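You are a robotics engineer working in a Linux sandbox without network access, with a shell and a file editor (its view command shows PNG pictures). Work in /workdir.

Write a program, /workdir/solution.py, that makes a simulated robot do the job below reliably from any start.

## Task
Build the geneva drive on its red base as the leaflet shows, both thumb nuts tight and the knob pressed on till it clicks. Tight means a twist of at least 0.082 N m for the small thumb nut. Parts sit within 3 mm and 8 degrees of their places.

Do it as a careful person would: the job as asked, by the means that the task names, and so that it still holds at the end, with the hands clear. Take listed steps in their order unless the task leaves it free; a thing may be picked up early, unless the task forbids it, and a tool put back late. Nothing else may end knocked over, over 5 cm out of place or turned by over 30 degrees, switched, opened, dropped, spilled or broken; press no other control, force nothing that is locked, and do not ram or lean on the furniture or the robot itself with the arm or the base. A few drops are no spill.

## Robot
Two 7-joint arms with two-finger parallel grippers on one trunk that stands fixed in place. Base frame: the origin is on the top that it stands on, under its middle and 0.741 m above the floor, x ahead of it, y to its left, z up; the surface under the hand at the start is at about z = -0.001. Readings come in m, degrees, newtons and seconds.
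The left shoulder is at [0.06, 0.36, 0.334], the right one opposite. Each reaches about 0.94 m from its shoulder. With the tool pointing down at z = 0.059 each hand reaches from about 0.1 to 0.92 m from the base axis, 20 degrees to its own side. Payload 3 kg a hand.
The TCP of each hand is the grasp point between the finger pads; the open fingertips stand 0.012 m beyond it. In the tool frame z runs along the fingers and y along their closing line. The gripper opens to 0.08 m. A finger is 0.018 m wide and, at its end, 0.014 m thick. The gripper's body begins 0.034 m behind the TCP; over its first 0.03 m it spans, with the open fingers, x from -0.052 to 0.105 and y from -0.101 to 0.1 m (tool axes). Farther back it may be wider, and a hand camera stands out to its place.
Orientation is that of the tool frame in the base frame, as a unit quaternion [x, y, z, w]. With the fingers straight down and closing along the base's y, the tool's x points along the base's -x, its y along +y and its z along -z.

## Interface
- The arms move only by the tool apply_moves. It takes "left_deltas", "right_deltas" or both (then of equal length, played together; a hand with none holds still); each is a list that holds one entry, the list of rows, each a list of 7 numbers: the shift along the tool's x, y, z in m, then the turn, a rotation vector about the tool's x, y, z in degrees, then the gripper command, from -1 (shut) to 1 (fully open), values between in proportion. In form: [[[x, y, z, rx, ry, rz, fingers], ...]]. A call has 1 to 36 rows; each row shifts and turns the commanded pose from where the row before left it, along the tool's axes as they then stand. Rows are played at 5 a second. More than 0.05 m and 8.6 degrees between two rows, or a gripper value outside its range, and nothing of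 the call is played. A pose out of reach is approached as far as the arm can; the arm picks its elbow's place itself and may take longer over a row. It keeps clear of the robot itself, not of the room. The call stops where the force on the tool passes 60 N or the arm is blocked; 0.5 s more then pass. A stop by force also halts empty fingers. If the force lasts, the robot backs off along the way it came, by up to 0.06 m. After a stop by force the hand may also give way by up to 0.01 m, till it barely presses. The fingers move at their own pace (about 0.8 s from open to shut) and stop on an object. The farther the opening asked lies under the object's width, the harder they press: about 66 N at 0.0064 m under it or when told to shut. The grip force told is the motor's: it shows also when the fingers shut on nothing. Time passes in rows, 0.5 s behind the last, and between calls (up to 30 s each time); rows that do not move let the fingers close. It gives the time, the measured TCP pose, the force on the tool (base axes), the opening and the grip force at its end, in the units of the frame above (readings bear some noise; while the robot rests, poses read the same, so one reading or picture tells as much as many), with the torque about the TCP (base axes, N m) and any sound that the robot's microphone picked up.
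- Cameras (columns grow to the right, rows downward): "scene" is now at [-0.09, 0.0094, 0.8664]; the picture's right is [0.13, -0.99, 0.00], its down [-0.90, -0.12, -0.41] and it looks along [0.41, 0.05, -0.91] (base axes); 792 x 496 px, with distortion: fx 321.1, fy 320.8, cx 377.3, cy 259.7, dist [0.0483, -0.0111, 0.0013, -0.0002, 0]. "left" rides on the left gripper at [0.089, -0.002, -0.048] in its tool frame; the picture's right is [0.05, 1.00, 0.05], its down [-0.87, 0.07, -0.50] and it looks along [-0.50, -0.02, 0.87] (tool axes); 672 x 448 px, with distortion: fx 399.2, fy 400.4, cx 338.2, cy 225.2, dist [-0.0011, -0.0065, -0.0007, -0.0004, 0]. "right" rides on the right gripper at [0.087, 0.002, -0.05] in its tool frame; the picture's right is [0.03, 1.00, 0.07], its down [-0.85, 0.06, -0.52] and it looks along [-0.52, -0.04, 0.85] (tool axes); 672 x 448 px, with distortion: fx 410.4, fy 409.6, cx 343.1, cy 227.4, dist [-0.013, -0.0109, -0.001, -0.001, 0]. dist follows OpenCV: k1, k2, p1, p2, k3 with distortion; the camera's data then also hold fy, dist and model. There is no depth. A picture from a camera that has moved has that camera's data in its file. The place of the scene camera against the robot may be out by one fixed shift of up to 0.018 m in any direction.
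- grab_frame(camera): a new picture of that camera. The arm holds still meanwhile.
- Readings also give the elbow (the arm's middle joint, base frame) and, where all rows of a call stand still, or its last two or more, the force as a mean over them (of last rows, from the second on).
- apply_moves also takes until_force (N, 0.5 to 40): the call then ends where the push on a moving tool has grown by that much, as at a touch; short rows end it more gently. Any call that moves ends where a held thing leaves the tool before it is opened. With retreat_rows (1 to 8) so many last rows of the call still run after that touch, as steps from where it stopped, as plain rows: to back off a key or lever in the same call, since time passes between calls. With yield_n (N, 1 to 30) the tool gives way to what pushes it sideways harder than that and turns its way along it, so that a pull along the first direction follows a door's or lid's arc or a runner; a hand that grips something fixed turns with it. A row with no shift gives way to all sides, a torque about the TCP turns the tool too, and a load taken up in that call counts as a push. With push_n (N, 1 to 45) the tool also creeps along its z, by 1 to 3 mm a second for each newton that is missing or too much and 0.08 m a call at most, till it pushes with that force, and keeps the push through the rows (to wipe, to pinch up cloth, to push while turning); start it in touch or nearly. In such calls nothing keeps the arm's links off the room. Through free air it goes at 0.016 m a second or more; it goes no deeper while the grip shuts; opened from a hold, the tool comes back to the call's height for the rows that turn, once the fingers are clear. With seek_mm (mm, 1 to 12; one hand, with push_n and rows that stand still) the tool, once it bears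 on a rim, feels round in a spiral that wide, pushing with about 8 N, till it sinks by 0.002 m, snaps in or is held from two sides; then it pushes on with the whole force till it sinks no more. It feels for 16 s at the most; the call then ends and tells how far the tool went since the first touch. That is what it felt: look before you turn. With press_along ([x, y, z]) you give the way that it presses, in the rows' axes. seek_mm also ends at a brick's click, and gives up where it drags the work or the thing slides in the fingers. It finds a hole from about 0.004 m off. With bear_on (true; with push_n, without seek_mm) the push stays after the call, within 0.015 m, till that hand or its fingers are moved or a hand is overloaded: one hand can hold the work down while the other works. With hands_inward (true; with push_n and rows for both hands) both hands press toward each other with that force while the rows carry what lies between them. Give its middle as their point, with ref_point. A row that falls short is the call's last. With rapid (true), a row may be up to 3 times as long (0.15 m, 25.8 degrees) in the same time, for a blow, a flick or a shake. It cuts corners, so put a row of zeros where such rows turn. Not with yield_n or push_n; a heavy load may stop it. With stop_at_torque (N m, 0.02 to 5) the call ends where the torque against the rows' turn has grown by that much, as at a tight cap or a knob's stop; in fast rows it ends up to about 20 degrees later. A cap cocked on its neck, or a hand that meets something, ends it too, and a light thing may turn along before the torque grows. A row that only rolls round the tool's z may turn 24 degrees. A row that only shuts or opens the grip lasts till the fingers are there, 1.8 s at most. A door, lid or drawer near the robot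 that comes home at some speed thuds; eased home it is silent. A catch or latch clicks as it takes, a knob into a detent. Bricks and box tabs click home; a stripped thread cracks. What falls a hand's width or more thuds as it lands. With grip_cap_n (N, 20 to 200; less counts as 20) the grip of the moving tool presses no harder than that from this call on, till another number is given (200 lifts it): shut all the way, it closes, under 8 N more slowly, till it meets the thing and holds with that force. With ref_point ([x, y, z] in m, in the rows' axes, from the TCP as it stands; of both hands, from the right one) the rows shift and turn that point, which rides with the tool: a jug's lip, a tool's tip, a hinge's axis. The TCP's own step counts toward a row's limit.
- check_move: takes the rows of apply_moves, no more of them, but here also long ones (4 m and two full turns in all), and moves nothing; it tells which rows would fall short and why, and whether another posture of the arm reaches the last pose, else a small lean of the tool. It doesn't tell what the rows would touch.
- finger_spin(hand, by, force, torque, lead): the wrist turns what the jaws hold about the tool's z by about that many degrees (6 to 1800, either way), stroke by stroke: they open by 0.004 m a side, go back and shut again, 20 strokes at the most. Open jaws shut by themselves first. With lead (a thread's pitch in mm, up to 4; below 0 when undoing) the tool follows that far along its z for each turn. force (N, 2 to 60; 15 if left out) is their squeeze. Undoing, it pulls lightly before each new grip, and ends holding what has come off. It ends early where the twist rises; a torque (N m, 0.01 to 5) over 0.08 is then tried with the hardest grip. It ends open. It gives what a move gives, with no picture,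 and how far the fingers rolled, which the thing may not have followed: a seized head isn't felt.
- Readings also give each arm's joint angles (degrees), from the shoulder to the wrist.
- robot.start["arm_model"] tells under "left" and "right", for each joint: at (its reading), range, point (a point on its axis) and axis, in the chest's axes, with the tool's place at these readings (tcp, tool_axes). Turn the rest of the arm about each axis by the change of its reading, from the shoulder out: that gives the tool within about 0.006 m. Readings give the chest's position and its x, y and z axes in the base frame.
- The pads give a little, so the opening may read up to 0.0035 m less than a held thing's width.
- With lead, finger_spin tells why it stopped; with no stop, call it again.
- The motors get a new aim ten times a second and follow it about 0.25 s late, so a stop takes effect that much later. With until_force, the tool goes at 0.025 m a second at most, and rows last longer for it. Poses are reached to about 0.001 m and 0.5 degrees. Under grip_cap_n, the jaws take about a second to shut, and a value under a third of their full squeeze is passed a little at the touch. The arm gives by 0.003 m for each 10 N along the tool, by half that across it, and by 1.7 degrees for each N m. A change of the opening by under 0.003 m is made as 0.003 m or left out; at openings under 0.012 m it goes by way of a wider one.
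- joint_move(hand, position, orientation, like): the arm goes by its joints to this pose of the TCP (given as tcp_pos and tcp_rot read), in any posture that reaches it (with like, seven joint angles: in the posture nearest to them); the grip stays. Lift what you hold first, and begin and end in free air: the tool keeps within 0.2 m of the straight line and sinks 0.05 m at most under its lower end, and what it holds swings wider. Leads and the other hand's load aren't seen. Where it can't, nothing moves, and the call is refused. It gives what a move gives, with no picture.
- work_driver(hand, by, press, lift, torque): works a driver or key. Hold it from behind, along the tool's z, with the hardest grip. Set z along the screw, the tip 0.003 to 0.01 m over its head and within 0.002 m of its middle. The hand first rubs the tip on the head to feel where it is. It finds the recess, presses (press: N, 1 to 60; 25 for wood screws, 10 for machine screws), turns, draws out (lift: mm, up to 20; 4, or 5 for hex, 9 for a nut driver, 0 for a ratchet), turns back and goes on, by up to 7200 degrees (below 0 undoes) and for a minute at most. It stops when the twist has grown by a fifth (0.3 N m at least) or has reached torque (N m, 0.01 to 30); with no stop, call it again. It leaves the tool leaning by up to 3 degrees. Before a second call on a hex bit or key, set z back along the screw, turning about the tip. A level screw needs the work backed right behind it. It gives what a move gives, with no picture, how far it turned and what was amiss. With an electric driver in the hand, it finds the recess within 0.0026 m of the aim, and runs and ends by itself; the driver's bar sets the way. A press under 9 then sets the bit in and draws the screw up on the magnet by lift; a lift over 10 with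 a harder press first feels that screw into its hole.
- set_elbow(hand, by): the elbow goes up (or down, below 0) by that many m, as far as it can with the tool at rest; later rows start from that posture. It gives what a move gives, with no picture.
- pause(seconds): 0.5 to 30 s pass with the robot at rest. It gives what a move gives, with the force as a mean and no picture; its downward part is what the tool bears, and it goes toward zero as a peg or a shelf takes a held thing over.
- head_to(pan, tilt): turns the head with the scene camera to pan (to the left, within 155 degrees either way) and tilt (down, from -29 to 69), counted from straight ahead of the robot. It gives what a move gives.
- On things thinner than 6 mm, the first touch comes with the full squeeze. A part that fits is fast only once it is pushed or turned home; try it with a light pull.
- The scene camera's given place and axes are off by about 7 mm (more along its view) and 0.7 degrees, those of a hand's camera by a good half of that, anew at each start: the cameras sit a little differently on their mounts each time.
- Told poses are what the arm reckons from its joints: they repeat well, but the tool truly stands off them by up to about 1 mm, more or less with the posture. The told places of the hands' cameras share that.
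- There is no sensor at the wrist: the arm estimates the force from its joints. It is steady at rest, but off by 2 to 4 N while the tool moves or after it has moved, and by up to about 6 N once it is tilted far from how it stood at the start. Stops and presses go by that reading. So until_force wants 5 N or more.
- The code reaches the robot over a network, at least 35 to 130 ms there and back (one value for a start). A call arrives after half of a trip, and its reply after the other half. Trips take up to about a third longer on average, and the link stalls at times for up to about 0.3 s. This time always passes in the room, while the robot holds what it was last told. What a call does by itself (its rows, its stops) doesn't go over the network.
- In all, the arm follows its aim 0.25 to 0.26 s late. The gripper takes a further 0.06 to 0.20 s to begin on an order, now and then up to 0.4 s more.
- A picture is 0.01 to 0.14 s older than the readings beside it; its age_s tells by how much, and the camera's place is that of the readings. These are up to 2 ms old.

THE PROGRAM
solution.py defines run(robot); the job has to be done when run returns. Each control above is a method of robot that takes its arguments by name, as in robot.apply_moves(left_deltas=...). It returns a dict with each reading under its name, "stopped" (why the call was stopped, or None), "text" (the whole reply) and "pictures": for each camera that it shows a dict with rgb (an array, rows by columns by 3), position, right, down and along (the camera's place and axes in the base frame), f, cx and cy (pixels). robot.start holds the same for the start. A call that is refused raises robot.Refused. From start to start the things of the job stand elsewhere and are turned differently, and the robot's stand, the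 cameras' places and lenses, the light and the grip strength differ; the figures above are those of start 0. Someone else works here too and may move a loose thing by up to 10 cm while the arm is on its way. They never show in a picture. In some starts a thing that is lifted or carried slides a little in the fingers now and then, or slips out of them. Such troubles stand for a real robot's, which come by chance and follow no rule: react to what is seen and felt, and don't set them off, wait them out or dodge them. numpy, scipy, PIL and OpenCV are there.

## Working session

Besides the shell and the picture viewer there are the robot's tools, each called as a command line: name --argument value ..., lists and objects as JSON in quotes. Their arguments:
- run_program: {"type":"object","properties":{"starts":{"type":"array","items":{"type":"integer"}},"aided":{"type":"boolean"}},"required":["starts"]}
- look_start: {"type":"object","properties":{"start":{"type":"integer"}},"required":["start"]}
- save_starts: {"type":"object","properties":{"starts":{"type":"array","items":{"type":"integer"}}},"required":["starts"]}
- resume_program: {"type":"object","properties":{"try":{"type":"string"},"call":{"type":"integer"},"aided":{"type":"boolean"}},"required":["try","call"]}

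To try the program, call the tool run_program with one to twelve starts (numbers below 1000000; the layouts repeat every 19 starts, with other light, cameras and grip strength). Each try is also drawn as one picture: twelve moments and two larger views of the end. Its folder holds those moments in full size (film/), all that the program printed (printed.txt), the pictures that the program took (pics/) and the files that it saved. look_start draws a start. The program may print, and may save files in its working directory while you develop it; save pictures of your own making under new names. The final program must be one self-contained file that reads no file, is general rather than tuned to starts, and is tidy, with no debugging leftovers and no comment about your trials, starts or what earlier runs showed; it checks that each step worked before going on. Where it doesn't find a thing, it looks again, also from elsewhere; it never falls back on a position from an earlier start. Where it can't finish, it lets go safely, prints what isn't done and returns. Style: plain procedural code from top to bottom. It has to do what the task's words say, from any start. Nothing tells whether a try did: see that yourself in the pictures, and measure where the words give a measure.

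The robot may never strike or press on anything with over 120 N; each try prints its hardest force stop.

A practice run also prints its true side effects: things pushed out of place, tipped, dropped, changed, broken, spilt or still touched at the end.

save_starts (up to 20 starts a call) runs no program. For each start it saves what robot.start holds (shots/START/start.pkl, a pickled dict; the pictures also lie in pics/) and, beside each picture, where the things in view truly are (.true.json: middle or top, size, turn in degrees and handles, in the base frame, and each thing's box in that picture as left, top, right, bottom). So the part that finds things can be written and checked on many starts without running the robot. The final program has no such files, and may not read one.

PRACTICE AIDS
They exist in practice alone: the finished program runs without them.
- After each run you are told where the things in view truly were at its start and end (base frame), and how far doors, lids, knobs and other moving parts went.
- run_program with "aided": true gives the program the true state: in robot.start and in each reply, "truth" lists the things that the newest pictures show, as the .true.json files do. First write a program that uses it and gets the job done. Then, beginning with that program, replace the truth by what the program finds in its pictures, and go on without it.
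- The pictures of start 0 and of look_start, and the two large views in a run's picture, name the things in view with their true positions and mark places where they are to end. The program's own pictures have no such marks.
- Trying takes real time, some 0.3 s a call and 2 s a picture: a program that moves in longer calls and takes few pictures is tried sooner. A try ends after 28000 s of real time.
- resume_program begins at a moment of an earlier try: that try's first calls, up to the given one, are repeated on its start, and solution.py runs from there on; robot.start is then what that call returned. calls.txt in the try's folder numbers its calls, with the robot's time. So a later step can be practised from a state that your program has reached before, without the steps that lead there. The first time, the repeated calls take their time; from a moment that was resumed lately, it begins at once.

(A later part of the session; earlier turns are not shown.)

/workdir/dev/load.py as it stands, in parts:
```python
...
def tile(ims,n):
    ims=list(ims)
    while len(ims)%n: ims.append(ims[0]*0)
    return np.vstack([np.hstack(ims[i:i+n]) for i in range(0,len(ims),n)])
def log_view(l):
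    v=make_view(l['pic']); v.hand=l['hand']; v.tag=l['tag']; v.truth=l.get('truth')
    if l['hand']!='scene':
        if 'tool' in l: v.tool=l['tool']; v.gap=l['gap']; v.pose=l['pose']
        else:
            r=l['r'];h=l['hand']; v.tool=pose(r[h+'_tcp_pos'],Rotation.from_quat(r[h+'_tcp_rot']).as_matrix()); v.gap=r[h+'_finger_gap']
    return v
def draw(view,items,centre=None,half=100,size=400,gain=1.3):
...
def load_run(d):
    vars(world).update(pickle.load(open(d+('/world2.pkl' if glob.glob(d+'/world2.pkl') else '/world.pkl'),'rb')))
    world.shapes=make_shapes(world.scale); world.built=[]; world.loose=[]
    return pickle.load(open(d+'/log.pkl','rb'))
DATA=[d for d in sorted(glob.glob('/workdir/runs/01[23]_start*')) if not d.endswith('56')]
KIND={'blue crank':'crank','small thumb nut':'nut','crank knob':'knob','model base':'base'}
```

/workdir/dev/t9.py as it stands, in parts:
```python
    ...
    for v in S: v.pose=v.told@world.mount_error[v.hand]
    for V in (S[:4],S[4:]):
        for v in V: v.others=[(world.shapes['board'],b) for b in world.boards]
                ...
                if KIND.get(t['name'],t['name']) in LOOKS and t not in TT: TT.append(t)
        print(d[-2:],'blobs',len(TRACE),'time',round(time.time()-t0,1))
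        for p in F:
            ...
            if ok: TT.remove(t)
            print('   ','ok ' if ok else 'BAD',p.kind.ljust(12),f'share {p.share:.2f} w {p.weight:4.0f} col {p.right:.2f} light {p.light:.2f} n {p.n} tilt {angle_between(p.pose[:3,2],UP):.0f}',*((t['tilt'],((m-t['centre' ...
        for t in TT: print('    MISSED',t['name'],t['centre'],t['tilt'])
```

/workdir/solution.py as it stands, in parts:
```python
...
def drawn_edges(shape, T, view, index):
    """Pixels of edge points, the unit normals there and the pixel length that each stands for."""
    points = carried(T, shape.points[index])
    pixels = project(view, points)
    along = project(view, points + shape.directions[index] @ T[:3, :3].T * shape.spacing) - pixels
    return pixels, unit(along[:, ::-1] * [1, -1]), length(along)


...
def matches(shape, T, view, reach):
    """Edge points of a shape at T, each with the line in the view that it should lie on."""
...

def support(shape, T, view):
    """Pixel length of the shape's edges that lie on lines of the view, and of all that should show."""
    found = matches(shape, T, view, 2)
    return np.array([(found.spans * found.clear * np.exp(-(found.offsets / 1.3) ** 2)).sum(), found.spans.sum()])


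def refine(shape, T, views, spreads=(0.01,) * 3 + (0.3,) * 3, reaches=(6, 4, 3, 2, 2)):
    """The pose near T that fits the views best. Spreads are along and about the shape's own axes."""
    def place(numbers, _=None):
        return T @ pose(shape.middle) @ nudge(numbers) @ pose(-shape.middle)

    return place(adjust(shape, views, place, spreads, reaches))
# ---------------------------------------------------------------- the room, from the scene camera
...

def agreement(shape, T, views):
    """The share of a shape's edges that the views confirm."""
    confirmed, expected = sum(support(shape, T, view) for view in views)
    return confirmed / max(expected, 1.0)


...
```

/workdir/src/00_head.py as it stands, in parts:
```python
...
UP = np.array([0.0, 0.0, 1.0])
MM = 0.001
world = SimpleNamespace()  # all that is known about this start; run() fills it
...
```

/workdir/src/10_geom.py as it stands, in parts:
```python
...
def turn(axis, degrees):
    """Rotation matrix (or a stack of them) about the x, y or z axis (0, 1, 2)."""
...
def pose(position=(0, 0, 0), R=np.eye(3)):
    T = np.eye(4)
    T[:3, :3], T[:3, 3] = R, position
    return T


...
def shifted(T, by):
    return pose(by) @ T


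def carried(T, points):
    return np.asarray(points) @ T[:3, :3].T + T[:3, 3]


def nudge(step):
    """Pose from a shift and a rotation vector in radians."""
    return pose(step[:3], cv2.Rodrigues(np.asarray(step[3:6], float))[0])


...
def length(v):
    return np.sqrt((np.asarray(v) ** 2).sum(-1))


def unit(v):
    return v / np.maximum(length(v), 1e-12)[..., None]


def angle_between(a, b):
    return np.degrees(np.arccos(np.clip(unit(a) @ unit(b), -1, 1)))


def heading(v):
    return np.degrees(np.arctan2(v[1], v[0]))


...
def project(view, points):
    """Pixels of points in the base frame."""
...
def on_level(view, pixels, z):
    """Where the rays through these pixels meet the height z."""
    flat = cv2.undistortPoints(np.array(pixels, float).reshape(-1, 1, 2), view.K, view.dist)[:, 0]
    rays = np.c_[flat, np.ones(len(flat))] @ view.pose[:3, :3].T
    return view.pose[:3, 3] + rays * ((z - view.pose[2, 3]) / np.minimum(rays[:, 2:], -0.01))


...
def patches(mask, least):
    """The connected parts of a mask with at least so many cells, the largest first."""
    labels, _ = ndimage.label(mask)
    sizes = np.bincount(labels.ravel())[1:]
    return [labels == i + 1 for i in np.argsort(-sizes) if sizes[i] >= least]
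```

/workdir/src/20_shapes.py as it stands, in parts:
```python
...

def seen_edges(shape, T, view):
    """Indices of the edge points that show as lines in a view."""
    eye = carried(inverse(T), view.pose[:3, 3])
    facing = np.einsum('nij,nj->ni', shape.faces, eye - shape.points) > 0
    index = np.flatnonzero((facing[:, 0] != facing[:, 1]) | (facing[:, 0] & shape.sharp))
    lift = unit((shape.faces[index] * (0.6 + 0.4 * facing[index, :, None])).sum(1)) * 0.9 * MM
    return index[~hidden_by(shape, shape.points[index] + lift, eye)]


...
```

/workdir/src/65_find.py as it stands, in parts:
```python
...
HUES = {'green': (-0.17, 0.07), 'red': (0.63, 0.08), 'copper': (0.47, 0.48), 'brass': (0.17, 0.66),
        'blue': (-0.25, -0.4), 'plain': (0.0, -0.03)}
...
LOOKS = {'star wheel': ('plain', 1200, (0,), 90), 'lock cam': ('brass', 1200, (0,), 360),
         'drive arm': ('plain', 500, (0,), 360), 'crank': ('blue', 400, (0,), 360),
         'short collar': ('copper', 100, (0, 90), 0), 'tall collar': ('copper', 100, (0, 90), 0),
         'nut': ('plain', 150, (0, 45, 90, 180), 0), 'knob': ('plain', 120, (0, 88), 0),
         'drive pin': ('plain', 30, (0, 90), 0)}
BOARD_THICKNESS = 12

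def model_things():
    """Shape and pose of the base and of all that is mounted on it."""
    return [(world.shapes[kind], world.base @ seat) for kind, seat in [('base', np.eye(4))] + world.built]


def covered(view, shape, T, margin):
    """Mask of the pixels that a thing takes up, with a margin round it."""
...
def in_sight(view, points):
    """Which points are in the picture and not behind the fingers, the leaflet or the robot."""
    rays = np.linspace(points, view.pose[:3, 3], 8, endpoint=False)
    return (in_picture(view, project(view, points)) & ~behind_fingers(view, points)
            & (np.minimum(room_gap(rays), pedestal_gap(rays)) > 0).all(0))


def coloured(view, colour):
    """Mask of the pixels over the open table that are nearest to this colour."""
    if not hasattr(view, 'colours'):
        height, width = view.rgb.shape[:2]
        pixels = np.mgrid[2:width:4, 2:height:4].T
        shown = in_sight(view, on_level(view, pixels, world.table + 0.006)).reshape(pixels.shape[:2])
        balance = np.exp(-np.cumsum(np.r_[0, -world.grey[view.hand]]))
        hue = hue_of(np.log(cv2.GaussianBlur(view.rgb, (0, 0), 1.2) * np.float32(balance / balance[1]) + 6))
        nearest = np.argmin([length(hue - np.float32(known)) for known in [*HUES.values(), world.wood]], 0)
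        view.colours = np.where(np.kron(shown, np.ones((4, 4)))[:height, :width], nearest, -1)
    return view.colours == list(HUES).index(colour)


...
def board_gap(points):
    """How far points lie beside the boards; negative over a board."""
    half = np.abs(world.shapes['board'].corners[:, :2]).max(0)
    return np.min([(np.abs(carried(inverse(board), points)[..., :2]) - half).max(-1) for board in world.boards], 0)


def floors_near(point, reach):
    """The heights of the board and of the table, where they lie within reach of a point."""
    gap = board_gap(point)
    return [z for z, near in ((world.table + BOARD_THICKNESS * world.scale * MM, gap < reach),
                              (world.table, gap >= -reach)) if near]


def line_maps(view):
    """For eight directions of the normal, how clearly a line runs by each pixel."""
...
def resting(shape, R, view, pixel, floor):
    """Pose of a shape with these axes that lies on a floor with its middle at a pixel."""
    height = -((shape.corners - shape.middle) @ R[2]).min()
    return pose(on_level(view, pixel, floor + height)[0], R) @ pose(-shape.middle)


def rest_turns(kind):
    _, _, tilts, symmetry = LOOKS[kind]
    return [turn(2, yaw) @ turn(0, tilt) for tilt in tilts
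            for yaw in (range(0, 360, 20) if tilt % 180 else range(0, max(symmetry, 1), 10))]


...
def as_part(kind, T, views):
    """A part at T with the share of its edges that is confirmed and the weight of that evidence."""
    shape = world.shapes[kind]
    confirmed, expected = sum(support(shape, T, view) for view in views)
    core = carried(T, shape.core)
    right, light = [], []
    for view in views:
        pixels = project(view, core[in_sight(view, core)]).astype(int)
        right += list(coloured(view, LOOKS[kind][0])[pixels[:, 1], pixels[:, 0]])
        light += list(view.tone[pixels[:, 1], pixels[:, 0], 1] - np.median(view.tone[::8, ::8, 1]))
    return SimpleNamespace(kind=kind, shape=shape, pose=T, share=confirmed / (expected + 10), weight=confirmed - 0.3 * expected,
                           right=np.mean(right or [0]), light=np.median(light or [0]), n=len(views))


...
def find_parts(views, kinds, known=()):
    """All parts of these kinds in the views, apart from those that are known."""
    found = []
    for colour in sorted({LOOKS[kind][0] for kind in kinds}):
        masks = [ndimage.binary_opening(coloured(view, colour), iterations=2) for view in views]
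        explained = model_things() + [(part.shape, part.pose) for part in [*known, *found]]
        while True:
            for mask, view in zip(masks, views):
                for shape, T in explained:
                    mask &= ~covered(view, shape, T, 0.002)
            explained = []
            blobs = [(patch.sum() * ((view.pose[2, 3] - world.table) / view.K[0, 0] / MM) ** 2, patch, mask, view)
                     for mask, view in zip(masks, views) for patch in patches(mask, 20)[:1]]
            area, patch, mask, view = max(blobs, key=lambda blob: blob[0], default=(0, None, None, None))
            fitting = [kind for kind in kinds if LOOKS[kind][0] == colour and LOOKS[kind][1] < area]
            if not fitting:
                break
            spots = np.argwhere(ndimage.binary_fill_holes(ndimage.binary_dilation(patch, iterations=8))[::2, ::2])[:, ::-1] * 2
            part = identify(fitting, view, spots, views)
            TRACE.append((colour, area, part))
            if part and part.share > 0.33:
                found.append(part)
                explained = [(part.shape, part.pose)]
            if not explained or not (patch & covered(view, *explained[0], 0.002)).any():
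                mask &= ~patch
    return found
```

```bash
cd /workdir && python3 - <<'E'
p='src/30_fit.py'; s=open(p).read()
old=s[s.index("def support("):s.index("def agreement(")]
new='''def support(shape, T, view):
    """Pixel length of the shape's edges that lie on lines of the view, and of all that should show.

    Edges count in full only if they are confirmed in every direction, so one straight line proves nothing.
    """
    found = matches(shape, T, view, 2)
    good = found.clear * np.exp(-(found.offsets / 1.3) ** 2)
    confirmed, expected = (np.linalg.det(found.normals.T * (found.spans * w) @ found.normals) for w in (good, 1))
    return np.array([np.sqrt(max(confirmed, 0) / max(expected, 1)), 1]) * found.spans.sum()


'''
s=s.replace(old,new)
open(p,'w').write(s)
p='src/65_find.py'; s=open(p).read()
s=s.replace('''        shown = in_sight(view, on_level(view, pixels, world.table + 0.006)).reshape(pixels.shape[:2])
''','''        points = on_level(view, pixels, world.table + 0.004)
        shown = (in_sight(view, points) & (footing_gap(points) > -0.005)).reshape(pixels.shape[:2])
''')
s=s.replace('''def coloured(view''','''def footing_gap(points):
    """How far points lie beside the plates that the robot stands on."""
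    beside = np.abs(np.stack([points[..., 0], np.abs(points[..., 1])], -1) - [0.02, 0.36]) - [0.135, 0.105]
    return np.minimum(beside.max(-1), length(points[..., :2]) - 0.075)


def coloured(view''')
s=s.replace("if part and part.share > 0.33:","if part and part.share > 0.3:").replace("0.3 * expected","0.25 * expected")
open(p,'w').write(s)
p='dev/t9.py'; s=open(p).read()
s=s.replace("    for V in (S[:4],S[4:]):","    world.leaflet=world.leaflet@pose([-0.008,0,0])\n    for V,b0 in zip((S[:4],S[4:]),world.boards):")
s=s.replace("        for t in TT: print(","        for t in TT:\n          if length(t['centre']-b0[:3,3])<0.2: print(")
s=s.replace("            print('   ','ok '","            if not ok or p.share<0.55 or abs(t['tilt']-angle_between(p.pose[:3,2],UP))>5: print('   ','ok '")
open(p,'w').write(s)
E
(python3 dev/t9.py 38 41 43 39 42 45 > /tmp/1.txt &  python3 dev/t9.py 46 48 49 52 54 55 > /tmp/2.txt; wait); cat /tmp/1.txt /tmp/2.txt
```

```text
38 blobs 9 time 4.8
    BAD drive pin    share 0.35 w   14 col 0.98 light -0.01 n 1 tilt 88 [0.155 0.438 0.004]
38 blobs 11 time 5.9
    ok  knob         share 0.49 w  125 col 0.83 light -0.95 n 2 tilt 91 89 [-0.1 -0.5 -1. ]
41 blobs 11 time 5.4
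    BAD drive pin    share 0.35 w   31 col 0.85 light -0.39 n 2 tilt 91 [ 0.153  0.439 -0.001]
    BAD drive pin    share 0.30 w   29 col 0.74 light -0.31 n 4 tilt 91 [ 0.151  0.274 -0.003]
    ok  drive pin    share 0.46 w   72 col 0.39 light -0.31 n 3 tilt 1 0 [-0.8  0.7 -0.3]
41 blobs 11 time 7.9
    BAD drive pin    share 0.33 w   24 col 0.69 light -0.17 n 2 tilt 86 [ 0.152 -0.274 -0.001]
    BAD drive pin    share 0.34 w   16 col 0.91 light -0.70 n 1 tilt 90 [ 0.154 -0.438  0.   ]
    ok  knob         share 0.48 w  195 col 0.85 light -0.88 n 4 tilt 88 89 [ 0.2 -0.2  0.3]
43 blobs 10 time 6.7
    BAD drive pin    share 0.38 w   91 col 0.48 light -0.28 n 4 tilt 85 [0.056 0.17  0.018]
43 blobs 6 time 5.4
    ok  drive pin    share 0.49 w  158 col 0.54 light -0.47 n 4 tilt 1 0 [ 0.  -0.6 -1.3]
39 blobs 10 time 4.9
    ok  drive pin    share 0.52 w   63 col 0.76 light -0.02 n 2 tilt 5 0 [1.1 1.1 0.3]
39 blobs 9 time 6.0
    ok  knob         share 0.49 w  160 col 0.89 light -0.72 n 3 tilt 89 89 [ 2.2  0.5 -0.3]
    BAD drive pin    share 0.31 w   13 col 0.69 light 0.26 n 1 tilt 91 [ 0.151 -0.275 -0.003]
    BAD drive pin    share 0.30 w   37 col 0.23 light -0.81 n 4 tilt 91 [ 0.313 -0.232  0.011]
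    BAD drive pin    share 0.33 w   51 col 0.31 light -0.85 n 4 tilt 77 [ 0.271 -0.237  0.011]
42 blobs 12 time 6.9
    ok  drive pin    share 0.42 w   71 col 0.49 light 0.09 n 3 tilt 6 0 [-1.   1.2 -0.4]
42 blobs 16 time 6.6
    BAD drive pin    share 0.36 w   36 col 0.75 light 0.30 n 2 tilt 94 [ 0.152 -0.274  0.   ]
    ok  knob         share 0.47 w  192 col 0.79 light -0.96 n 4 tilt 89 89 [ 0.8 -0.2 -0.7]
    BAD drive pin    share 0.31 w   11 col 0.54 light -0.25 n 1 tilt 92 [ 0.5   -0.017 -0.002]
45 blobs 19 time 7.8
    ok  short collar share 0.49 w  181 col 0.69 light -0.80 n 4 tilt 91 90 [-0.7 -0.2  0.2]
    BAD drive pin    share 0.34 w   15 col 0.84 light 0.11 n 1 tilt 89 [0.153 0.272 0.002]
    BAD drive pin    share 0.38 w   21 col 0.87 light 0.62 n 1 tilt 85 [0.481 0.202 0.003]
    BAD drive pin    share 0.39 w   33 col 0.78 light 0.51 n 2 tilt 72 [0.489 0.208 0.   ]
    ok  drive pin    share 0.47 w   92 col 0.80 light 0.06 n 3 tilt 2 0 [ 0.7  0.8 -0.8]
45 blobs 12 time 6.1
    ok  star wheel   share 0.54 w 1151 col 0.95 light 0.65 n 4 tilt 1 0 [-0.2 -0.5  0.1]
    ok  nut          share 0.55 w  197 col 0.85 light 0.20 n 3 tilt 3 0 [-0.6 -0.6 -1.1]
    ok  knob         share 0.47 w   90 col 0.86 light -0.85 n 2 tilt 89 87 [-0.3 -0.9 -1.7]
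46 blobs 10 time 3.9
    BAD drive pin    share 0.33 w   26 col 0.90 light 0.08 n 2 tilt 89 [0.153 0.273 0.002]
    ok  drive pin    share 0.39 w   61 col 0.55 light -0.07 n 3 tilt 1 0 [-1.5 -0.   0.9]
46 blobs 13 time 7.1
    ok  knob         share 0.51 w  155 col 0.77 light -0.72 n 3 tilt 89 89 [-0.9  0.1  0.2]
    BAD drive pin    share 0.45 w   58 col 0.78 light -0.82 n 3 tilt 14 [ 0.29  -0.235  0.006]
48 blobs 15 time 7.1
    BAD drive pin    share 0.31 w   20 col 0.94 light -0.11 n 2 tilt 89 [ 0.152  0.274 -0.001]
    BAD drive pin    share 0.30 w   11 col 0.94 light -0.10 n 1 tilt 91 [0.153 0.438 0.   ]
    BAD knob         share 0.34 w   25 col 0.53 light 0.57 n 1 tilt 86 [0.47  0.203 0.005]
    BAD nut          share 0.30 w   13 col 0.40 light 0.40 n 1 tilt 97 [0.47  0.123 0.007]
    ok  drive pin    share 0.51 w  148 col 0.83 light -0.15 n 4 tilt 0 0 [-0.4  0.7 -0.5]
48 blobs 18 time 9.5
    BAD drive pin    share 0.37 w   32 col 0.73 light -0.08 n 2 tilt 81 [ 0.152 -0.273 -0.002]
    ok  knob         share 0.49 w  196 col 0.94 light -0.72 n 4 tilt 89 89 [-0.3  0.1  0.4]
    BAD drive pin    share 0.41 w   31 col 0.66 light 0.64 n 2 tilt 91 [ 0.477 -0.192  0.001]
    BAD drive pin    share 0.40 w   85 col 0.51 light -0.70 n 4 tilt 78 [ 0.247 -0.158  0.015]
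    BAD drive pin    share 0.43 w   85 col 0.40 light -0.56 n 4 tilt 79 [ 0.199 -0.181  0.015]
49 blobs 13 time 6.2
    BAD drive pin    share 0.32 w   16 col 0.99 light -0.12 n 1 tilt 92 [0.154 0.436 0.   ]
    ok  drive pin    share 0.45 w   86 col 0.67 light -0.17 n 3 tilt 3 0 [ 0.7 -0.2  0.2]
    BAD drive pin    share 0.35 w   20 col 0.79 light 0.28 n 1 tilt 94 [0.536 0.26  0.001]
    BAD drive pin    share 0.34 w   41 col 0.65 light -1.24 n 3 tilt 81 [0.294 0.407 0.016]
49 blobs 10 time 6.3
    ok  knob         share 0.39 w   99 col 0.92 light -1.04 n 3 tilt 88 89 [-0.7 -0.8 -0.6]
52 blobs 11 time 6.1
    ok  lock cam     share 0.55 w  623 col 0.99 light -0.14 n 3 tilt 1 0 [-0.  -0.7  0.4]
    BAD nut          share 0.40 w   44 col 0.69 light -0.26 n 1 tilt 89 [0.152 0.433 0.003]
    ok  drive arm    share 0.50 w  458 col 0.93 light -0.74 n 3 tilt 15 16 [ 0.5 -0.6  0.9]
    BAD drive pin    share 0.32 w   34 col 0.87 light -0.08 n 3 tilt 94 [0.154 0.273 0.004]
    ok  drive pin    share 0.40 w   58 col 0.58 light -0.09 n 3 tilt 2 0 [-1.1  1.5  1.9]
52 blobs 9 time 7.3
    BAD drive pin    share 0.32 w   12 col 0.78 light -0.12 n 1 tilt 90 [ 0.152 -0.439 -0.003]
    BAD drive pin    share 0.31 w   18 col 0.80 light 0.18 n 2 tilt 92 [ 0.151 -0.271 -0.004]
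    ok  knob         share 0.43 w  144 col 0.91 light -0.76 n 4 tilt 89 89 [-0.4  0.1  0.3]
54 blobs 16 time 3.8
    ok  drive arm    share 0.50 w  550 col 0.92 light -0.78 n 4 tilt 1 0 [-0.5 -1.3  0.5]
    ok  drive pin    share 0.50 w   64 col 0.31 light -0.40 n 2 tilt 1 0 [-0.1 -1.1 -0.7]
54 blobs 12 time 8.7
    ok  nut          share 0.54 w  248 col 0.83 light 0.04 n 4 tilt 2 0 [-1.   0.3 -0.8]
    ok  knob         share 0.43 w  155 col 0.86 light -1.02 n 4 tilt 89 89 [-0.4 -0.4 -1.2]
    MISSED blue crank [0.424, -0.172, 0.009] 31
55 blobs 18 time 7.4
    BAD drive pin    share 0.35 w   32 col 0.49 light 0.09 n 2 tilt 89 [0.153 0.274 0.003]
    BAD drive pin    share 0.31 w   21 col 0.88 light -0.28 n 2 tilt 88 [ 0.155  0.438 -0.004]
    ok  drive pin    share 0.53 w  115 col 0.55 light -0.10 n 3 tilt 0 0 [-0.8 -0.5 -0.8]
55 blobs 18 time 7.0
    ok  star wheel   share 0.53 w 1389 col 0.95 light 0.43 n 4 tilt 1 0 [-0.9  0.3 -0.5]
    BAD drive pin    share 0.31 w   13 col 0.60 light 0.09 n 1 tilt 85 [ 0.152 -0.274 -0.004]
    ok  nut          share 0.52 w  133 col 0.99 light 0.08 n 2 tilt 83 90 [-0.8 -0.1 -1.6]
    ok  knob         share 0.45 w  218 col 0.88 light -0.85 n 4 tilt 90 88 [-0.4  1.5  0.2]
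```

```bash
cd /workdir && python3 - <<'E'
p='src/65_find.py'; s=open(p).read()
s=s.replace("- [0.02, 0.36]) - [0.135, 0.105]","- [0.02, 0.36]) - [0.14, 0.1]").replace("(footing_gap(points) > -0.005)","(footing_gap(points) > 0.006)").replace("length(points[..., :2]) - 0.075)","length(points[..., :2]) - 0.085)")
s=s[:s.index("def rest_turns(")]+'''def rest_turns(kind, point):
    """The ways in which a part can lie near a point. Flat parts may lean over a board's edge."""
    _, _, tilts, symmetry = LOOKS[kind]
    turns = [turn(2, yaw) @ turn(0, tilt) for tilt in tilts
             for yaw in (range(0, 360, 20) if tilt % 180 else range(0, max(symmetry, 1), 10))]
    if symmetry and abs(board_gap(point)) < 0.03:
        outward = turn(2, heading(board_gap(point + np.eye(3) * MM) - board_gap(point)))
        turns += [outward @ turn(1, lean) @ outward.T @ R for lean in (15, 30) for R in turns]
    return turns


def guesses(kind, view, spots, count):
    """The likeliest axes of a part, each with the one of these pixels at which it has its middle."""
    shape, lines, mask = world.shapes[kind], line_maps(view), coloured(view, LOOKS[kind][0])
    middle, last = spots.mean(0), np.array(mask.shape[::-1]) - 1
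    point = on_level(view, middle, world.table + 0.02)[0]
    found = []
    for R in rest_turns(kind, point):
        T = resting(shape, R, view, middle, np.mean(floors_near(point, 0.01)))
        index = seen_edges(shape, T, view, len(shape.points) // 250 + 1)
        rim, normals, spans = drawn_edges(shape, T, view, index)
        bins = np.rint(heading(normals.T) / 22.5).astype(int) % 8
        core = project(view, carried(T, shape.core[::len(shape.core) // 25 + 1]))
        (u, v), (cu, cv) = (np.clip(np.rint(pixels - middle).astype(int)[:, None] + spots, 0, last).T
                            for pixels in (rim, core))
        score = lines[bins, v, u] @ spans / spans.sum() + 0.3 * mask[cv, cu].mean(1)
        found.append((score.max(), R, spots[score.argmax()]))
    found.sort(key=lambda guess: -guess[0])
    return [(R, spot) for score, R, spot in found[:count] if score > max(0.55, found[0][0] - 0.12)]


def as_part(kind, T, views):
    """A part at T with the share of its edges that the views confirm and the weight of that evidence."""
    confirmed, expected = sum(support(world.shapes[kind], T, view) for view in views)
    return SimpleNamespace(kind=kind, shape=world.shapes[kind], pose=T, middle=carried(T, world.shapes[kind].middle),
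                           views=views, share=confirmed / (expected + 10), weight=confirmed - 0.25 * expected)


def refitted(part, T, spreads, reaches):
    return as_part(part.kind, refine(part.shape, T, part.views, spreads, reaches), part.views)


def settled(part):
    """The part laid flat on the table or board, if that fits its views about as well."""
    tilt = angle_between(part.pose[:3, 2], UP)
    excess = tilt - min(LOOKS[part.kind][2], key=lambda rest: abs(rest - tilt))
    R = nudge(np.r_[0, 0, 0, unit(np.cross(part.pose[:3, 2], UP)) * np.radians(excess)])[:3, :3] @ part.pose[:3, :3]
    T = pose(part.middle, R) @ pose(-part.shape.middle)
    rise = min(np.array(floors_near(part.middle, 0.01)) - carried(T, part.shape.corners)[:, 2].min(), key=abs)
    flat = refitted(part, shifted(T, rise * UP), freedom(0.002, 0.0002, swing=5), (3, 2, 2))
    return flat if abs(excess) < 9 and abs(rise) < 0.004 and flat.share > 0.85 * part.share else part


def identify(kinds, view, spots, views, count=4):
    """The part that best explains the views, with its middle at one of these pixels of one of them; or None."""
    tried = []
    for kind in kinds:
        shape = world.shapes[kind]
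        for R, spot in guesses(kind, view, spots, count):
            point = on_level(view, spot, world.table + 0.02)
            seeing = [other for other in views if other is view or in_sight(other, point)[0]]
            for floor in floors_near(point[0], 0.015):
                T = refine(shape, resting(shape, R, view, spot, floor), seeing, freedom(0.004, 0.004, 10, 10), (7, 4, 2))
                tried.append(as_part(kind, T, seeing))
    tried.sort(key=lambda part: -part.weight)
    tried += [refitted(part, part.pose, freedom(0.004, 0.004, 20, 20), (12, 8, 6, 4, 3, 2, 2)) for part in tried[:3]]
    return max(tried, key=lambda part: part.weight, default=None)


def stands_out(part, view):
    """The share of bare table or board round a part, or 0 if it is too dark or too light for its kind."""
    body = covered(view, part.shape, part.pose, 0.001)
    ring = covered(view, part.shape, part.pose, 0.008) & ~body & (view.colours >= 0)
    wood, green = view.colours == len(HUES), coloured(view, 'green')
    if not (body.any() and (ring & (wood | green)).any()):
        return 0.0
    light = view.tone[body, 1] - np.median((view.tone[..., 1] - 0.45 * wood)[wood | green])
    part.light = np.percentile(light, [50, 95])
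    if np.median(light) > 0.35 if part.kind in BLACK else np.percentile(light, 95) < -0.1:
        return 0.0
    return (wood | green)[ring].mean()


def find_parts(views, kinds, known=()):
    """All parts of these kinds in the views, apart from those that are known."""
    found = []
    for colour in sorted({LOOKS[kind][0] for kind in kinds}):
        masks = [ndimage.binary_opening(coloured(view, colour), iterations=2) for view in views]
        explained = model_things() + [(part.shape, part.pose) for part in [*known, *found]]
        for _ in range(30):
            for mask, view in zip(masks, views):
                for shape, T in explained:
                    mask &= ~covered(view, shape, T, 0.002)
            explained = []
            blobs = [(patch.sum() * ((view.pose[2, 3] - world.table) / view.K[0, 0] / MM) ** 2, patch, mask, view)
                     for mask, view in zip(masks, views) for patch in patches(mask, 20)[:1]]
            area, patch, mask, view = max(blobs, key=lambda blob: blob[0], default=(0, None, None, None))
            fitting = [kind for kind in kinds if LOOKS[kind][0] == colour and LOOKS[kind][1] < area]
            if not fitting:
                break
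            around = ndimage.binary_fill_holes(ndimage.binary_dilation(patch, iterations=8))
            part = identify(fitting, view, np.argwhere(around[::2, ::2])[:, ::-1] * 2, views) if area < 12000 else None
            if part and part.share > 0.3:
                part.weight *= stands_out(part, view) ** 2
                found.append(part)
                explained = [(part.shape, part.pose)]
            if not explained or not (patch & covered(view, *explained[0], 0.002)).any():
                mask &= ~patch
    return [part for part in found if part.weight > 10]
'''
s=s.replace("BOARD_THICKNESS = 12","BLACK = ('drive arm', 'knob')\nBOARD_THICKNESS = 12")
open(p,'w').write(s)
p='src/20_shapes.py'; s=open(p).read()
s=s.replace("def seen_edges(shape, T, view):","def seen_edges(shape, T, view, every=1):").replace("(facing[:, 0] & shape.sharp))\n","(facing[:, 0] & shape.sharp))[::every]\n")
open(p,'w').write(s)
p='src/65_find.py'; s=open(p).read()
s=s.replace("len(shape.points) // 250 + 1","shape.sharp.sum() // 150 + 1")
open(p,'w').write(s)
p='dev/t9.py'; s=open(p).read()
s=s.replace("col {p.right:.2f} light {p.light:.2f} n {p.n}","light {p.light.round(2)} n {len(p.views)}").replace("'blobs',len(TRACE),","").replace("p.share<0.55","p.weight<70")
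open(p,'w').write(s)
E
(python3 dev/t9.py 38 41 43 39 42 45 > /tmp/1.txt &  python3 dev/t9.py 46 48 49 52 54 55 > /tmp/2.txt; wait); cat /tmp/1.txt /tmp/2.txt
cat > dev/t10.py <<'E'
exec(open('/workdir/dev/load.py').read())
from collections import defaultdict
R=defaultdict(list); fits={}
for d in DATA:
    L=load_run(d); world.leaflet=world.leaflet@pose([-0.008,0,0]); fits[d]=[]
    for a,b in zip(L,L[1:]):
        if a['tag'].startswith('top') and b['tag']=='side'+a['tag'][3:]:
            V=[log_view(a),log_view(b)]
            for v in V: v.pose=v.told@world.mount_error[v.hand]; v.others=[(world.shapes['board'],x) for x in world.boards]
            t=b['target']; k=KIND.get(t['name'],t['name']); t0=time.time()
            spots=(project(V[0],np.array(t['centre']))+np.mgrid[-20:21:2,-20:21:2].T.reshape(-1,2)).astype(int)
            p=identify([k],V[0],spots,V,6)
            if p is None: print(d[-2:],k,'NONE'); continue
            q=settled(p); fits[d].append((k,q.pose))
            e=(q.middle-t['centre'])*1000; each=[agreement(q.shape,q.pose,[v]) for v in V]; tilt=angle_between(q.pose[:3,2],UP)
            R[k].append([q.share,min(each),length(e[:2]),e[2],stands_out(q,V[0]),time.time()-t0])
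            if (q is p)!=(3<t['tilt']<85) or length(e)>1.8 or abs(tilt-t['tilt'])>3 or min(each)<0.4: print(d[-2:],k,q is not p,np.round(each,2),e.round(1),round(tilt),t['tilt'],[v.hand for v in V])
for k,r in R.items(): print(k.ljust(13),*np.percentile(r,[0,50,100],axis=0).T.round(2))
pickle.dump(fits,open('/workdir/dev/fits.pkl','wb'))
E
python3 dev/t10.py
```

```text
38 time 4.7
38 time 6.4
41 time 3.8
41 time 7.6
43 time 6.0
    MISSED short collar [0.212, 0.187, 0.018] 0
43 time 6.3
39 time 5.0
    ok  drive pin    share 0.52 w   63 light [0.13 1.  ] n 2 tilt 5 0 [1.1 1.1 0.3]
39 time 6.9
42 time 5.1
    ok  drive pin    share 0.42 w   71 light [0.32 0.67] n 3 tilt 6 0 [-1.   1.2 -0.4]
42 time 8.4
    BAD nut          share 0.35 w   21 light [0.47 1.16] n 1 tilt 90 [ 0.497 -0.017  0.006]
45 time 8.6
    BAD drive pin    share 0.38 w   15 light [1.01 1.1 ] n 1 tilt 95 [0.481 0.202 0.003]
    BAD drive pin    share 0.41 w   23 light [1.03 1.11] n 2 tilt 74 [0.489 0.208 0.   ]
45 time 6.6
46 time 4.0
    ok  drive pin    share 0.39 w   61 light [0.3  1.07] n 3 tilt 1 0 [-1.5 -0.   0.9]
46 time 6.2
48 time 4.7
48 time 8.2
    BAD drive pin    share 0.41 w   31 light [0.99 1.13] n 2 tilt 91 [ 0.477 -0.192  0.001]
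49 time 6.1
    BAD drive pin    share 0.35 w   16 light [0.69 0.73] n 1 tilt 92 [0.536 0.26  0.001]
49 time 5.5
52 time 4.8
    ok  drive pin    share 0.40 w   58 light [0.07 0.84] n 3 tilt 2 0 [-1.1  1.6  1.9]
52 time 6.4
54 time 4.2
    ok  drive pin    share 0.50 w   64 light [0.25 0.82] n 2 tilt 1 0 [-0.1 -1.1 -0.7]
54 time 7.0
55 time 7.0
55 time 7.1
    ok  nut          share 0.52 w  132 light [0.34 0.76] n 2 tilt 82 90 [-0.8 -0.1 -1.8]
41 drive pin True [0.33 0.55] [ 0.4 -0.  -0.9] 0 0 ['right', 'right']
41 nut False [0.51 0.69] [-1.4  1.3 -2.6] 2 0 ['left', 'left']
43 short collar NONE
39 drive pin False [0.61 0.65] [0.5 0.5 0.3] 1 0 ['right', 'right']
39 nut False [0.44 0.65] [-0.5 -0.9 -1.9] 1 0 ['left', 'left']
39 nut False [0.48 0.68] [ 0.3 -0.3 -2.3] 1 0 ['left', 'left']
39 knob True [0.4  0.36] [0.3 0.5 1.1] 88 89 ['left', 'left']
42 nut True [0.64 0.43] [0.8 0.4 0.6] 45 45 ['right', 'left']
42 nut False [0.53 0.73] [-0.6 -1.3 -2.1] 1 0 ['left', 'left']
45 tall collar False [0.74 0.66] [-0.1 -0.6 -2.7] 1 0 ['left', 'right']
45 drive pin True [0.3  0.63] [-0.2 -0.  -0.2] 0 0 ['right', 'right']
46 tall collar False [0.71 0.74] [-1.5  0.3  1.3] 2 0 ['right', 'right']
46 drive pin True [0.38 0.48] [-1.4  0.4  0.4] 0 0 ['right', 'right']
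46 nut False [0.51 0.59] [ 0.5  1.3 -4.3] 2 0 ['left', 'left']
46 nut False [0.41 0.61] [-0.1  0.8 -1.5] 0 0 ['left', 'right']
48 nut True [0.32 0.6 ] [-0.2 -0.2 -0.9] 0 0 ['left', 'left']
49 nut True [0.36 0.65] [-0.3 -0.5  0.2] 0 0 ['left', 'left']
49 knob True [0.5  0.32] [-0.8 -0.9  0.4] 88 89 ['left', 'left']
52 drive pin False [0.52 0.66] [-0.4 -0.3 -0.4] 2 0 ['right', 'right']
54 tall collar False [0.87 0.76] [-0.2 -1.3 -1.9] 3 0 ['left', 'left']
54 drive pin True [0.33 0.49] [-0.2 -0.6 -0.3] 0 0 ['left', 'left']
54 star wheel True [0.62 0.74] [-1.3  0.7 -1.3] 0 0 ['left', 'left']
54 knob True [0.38 0.37] [-0.6 -0.8 -0.5] 88 89 ['left', 'left']
55 drive arm False [0.17 0.77] [-2.2  0.8  1.7] 1 0 ['left', 'right']
55 drive pin True [0.2  0.68] [-1.5  0.8  0.4] 0 0 ['right', 'right']
55 lock cam True [0.69 0.69] [-1.8  0.2  0.5] 0 0 ['right', 'right']
55 nut True [0.37 0.62] [-1.3  0.1  0.2] 0 0 ['right', 'right']
55 crank True [0.34 0.79] [-0.9  0.1  0.2] 0 0 ['right', 'right']
short collar  [0.57 0.71 0.8 ] [0.41 0.69 0.76] [0.3  0.61 1.22] [-1.03 -0.13  0.23] [0.   0.99 1.  ] [0.22 0.27 0.31]
tall collar   [0.7  0.75 0.83] [0.64 0.71 0.81] [0.42 0.74 1.54] [-2.66 -0.29  1.32] [0.98 0.99 1.  ] [0.22 0.29 0.36]
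drive arm     [0.53 0.71 0.75] [0.17 0.66 0.72] [0.19 0.56 2.34] [-0.48  0.01  1.75] [0.98 1.   1.  ] [0.37 0.68 0.92]
drive pin     [0.43 0.51 0.65] [0.2  0.44 0.61] [0.15 0.48 1.69] [-0.86  0.05  0.38] [0.98 1.   1.  ] [0.21 0.25 0.35]
lock cam      [0.57 0.75 0.83] [0.48 0.73 0.83] [0.33 0.6  1.85] [-0.95 -0.11  0.48] [0.92 0.99 1.  ] [0.6  0.69 1.26]
star wheel    [0.61 0.71 0.82] [0.49 0.69 0.8 ] [0.15 0.67 1.46] [-1.28  0.09  0.47] [0.94 0.99 1.  ] [0.43 0.57 1.05]
crank         [0.6  0.76 0.82] [0.34 0.74 0.81] [0.2  0.64 0.93] [-0.59  0.24  0.83] [0.96 0.99 1.  ] [0.32 0.42 0.87]
nut           [0.48 0.56 0.65] [0.32 0.47 0.57] [0.18 0.87 1.94] [-4.32 -0.79  0.64] [0.96 1.   1.  ] [0.25 0.34 0.41]
knob          [0.38 0.47 0.58] [0.32 0.46 0.55] [0.1  0.58 1.19] [-0.67  0.36  1.14] [0.99 1.   1.  ] [0.24 0.38 0.51]
```

```bash
cd /workdir && cat > /tmp/a.py <<'E'
exec(open('/workdir/dev/load.py').read())
fits=pickle.load(open('/workdir/dev/fits.pkl','rb')); ims=[]
for s,name,half in (('55','drive arm',120),('55','blue crank',110),('46','small thumb nut',55),('55','small thumb nut',55),('42','small thumb nut',55),('39','crank knob',55)):
    d=[d for d in DATA if d.endswith(s)][0]; L=load_run(d)
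    ls=[l for l in L if l['tag'].endswith('|'+name)]
    if 'nut' in name: ls.sort(key=lambda l:-l['target']['tilt'])
    for l in ls[:2]:
        v=log_view(l); v.pose=v.told@world.mount_error[v.hand]; k=KIND.get(name,name)
        T=min((T for kk,T in fits[d] if kk==k),key=lambda T:length(T[:3,3]-l['target']['centre']))
        print(s,l['tag'],l['pic'].get('age_s'),l['joints'])
        ims.append(draw(v,[(world.shapes[k],T)],l['target']['centre'],half,340))
cv2.imwrite('/workdir/dev/a.png',tile(ims,4))
E
python3 /tmp/a.py
```

```text
55 top|drive arm 0.02 [ 13.3  -6.4  -4.1 164.7   5.3  51.4   5.1]
55 side|drive arm 0.029 [  32.1   55.8   50.8   91.5  -49.7   57.5 -140.9]
55 top|blue crank 0.036 [ 42.6  11.3   0.1 143.2 -34.1  48.2 -29. ]
55 side|blue crank 0.024 [ 30.6   6.1   0.5 156.4   0.4  17.6 -29.4]
46 top|small thumb nut 0.054 [  66.3   48.1    3.    92.9  -33.5   10.7 -141.2]
46 side|small thumb nut 0.043 [  52.9   55.6   21.4   78.4  -23.6   35.  -179. ]
55 top|small thumb nut 0.021 [ 34.5  -7.    4.5 170.6   0.3  46.1  -1.3]
55 side|small thumb nut 0.048 [  41.1   38.6   32.5  118.5  -38.8   18.5 -178.6]
42 top|small thumb nut 0.031 [ 23.    3.7   0.6 158.1   2.3  48.    1.3]
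42 side|small thumb nut 0.049 [ 58.   41.2  14.   99.5 -13.9  41.  -81. ]
39 top|crank knob 0.017 [ 64.5  53.1  -2.2  77.2 -38.3  42.4 -89.2]
39 side|crank knob 0.019 [  57.3   64.9   -0.7   51.8    0.7   63.2 -143.3]
```

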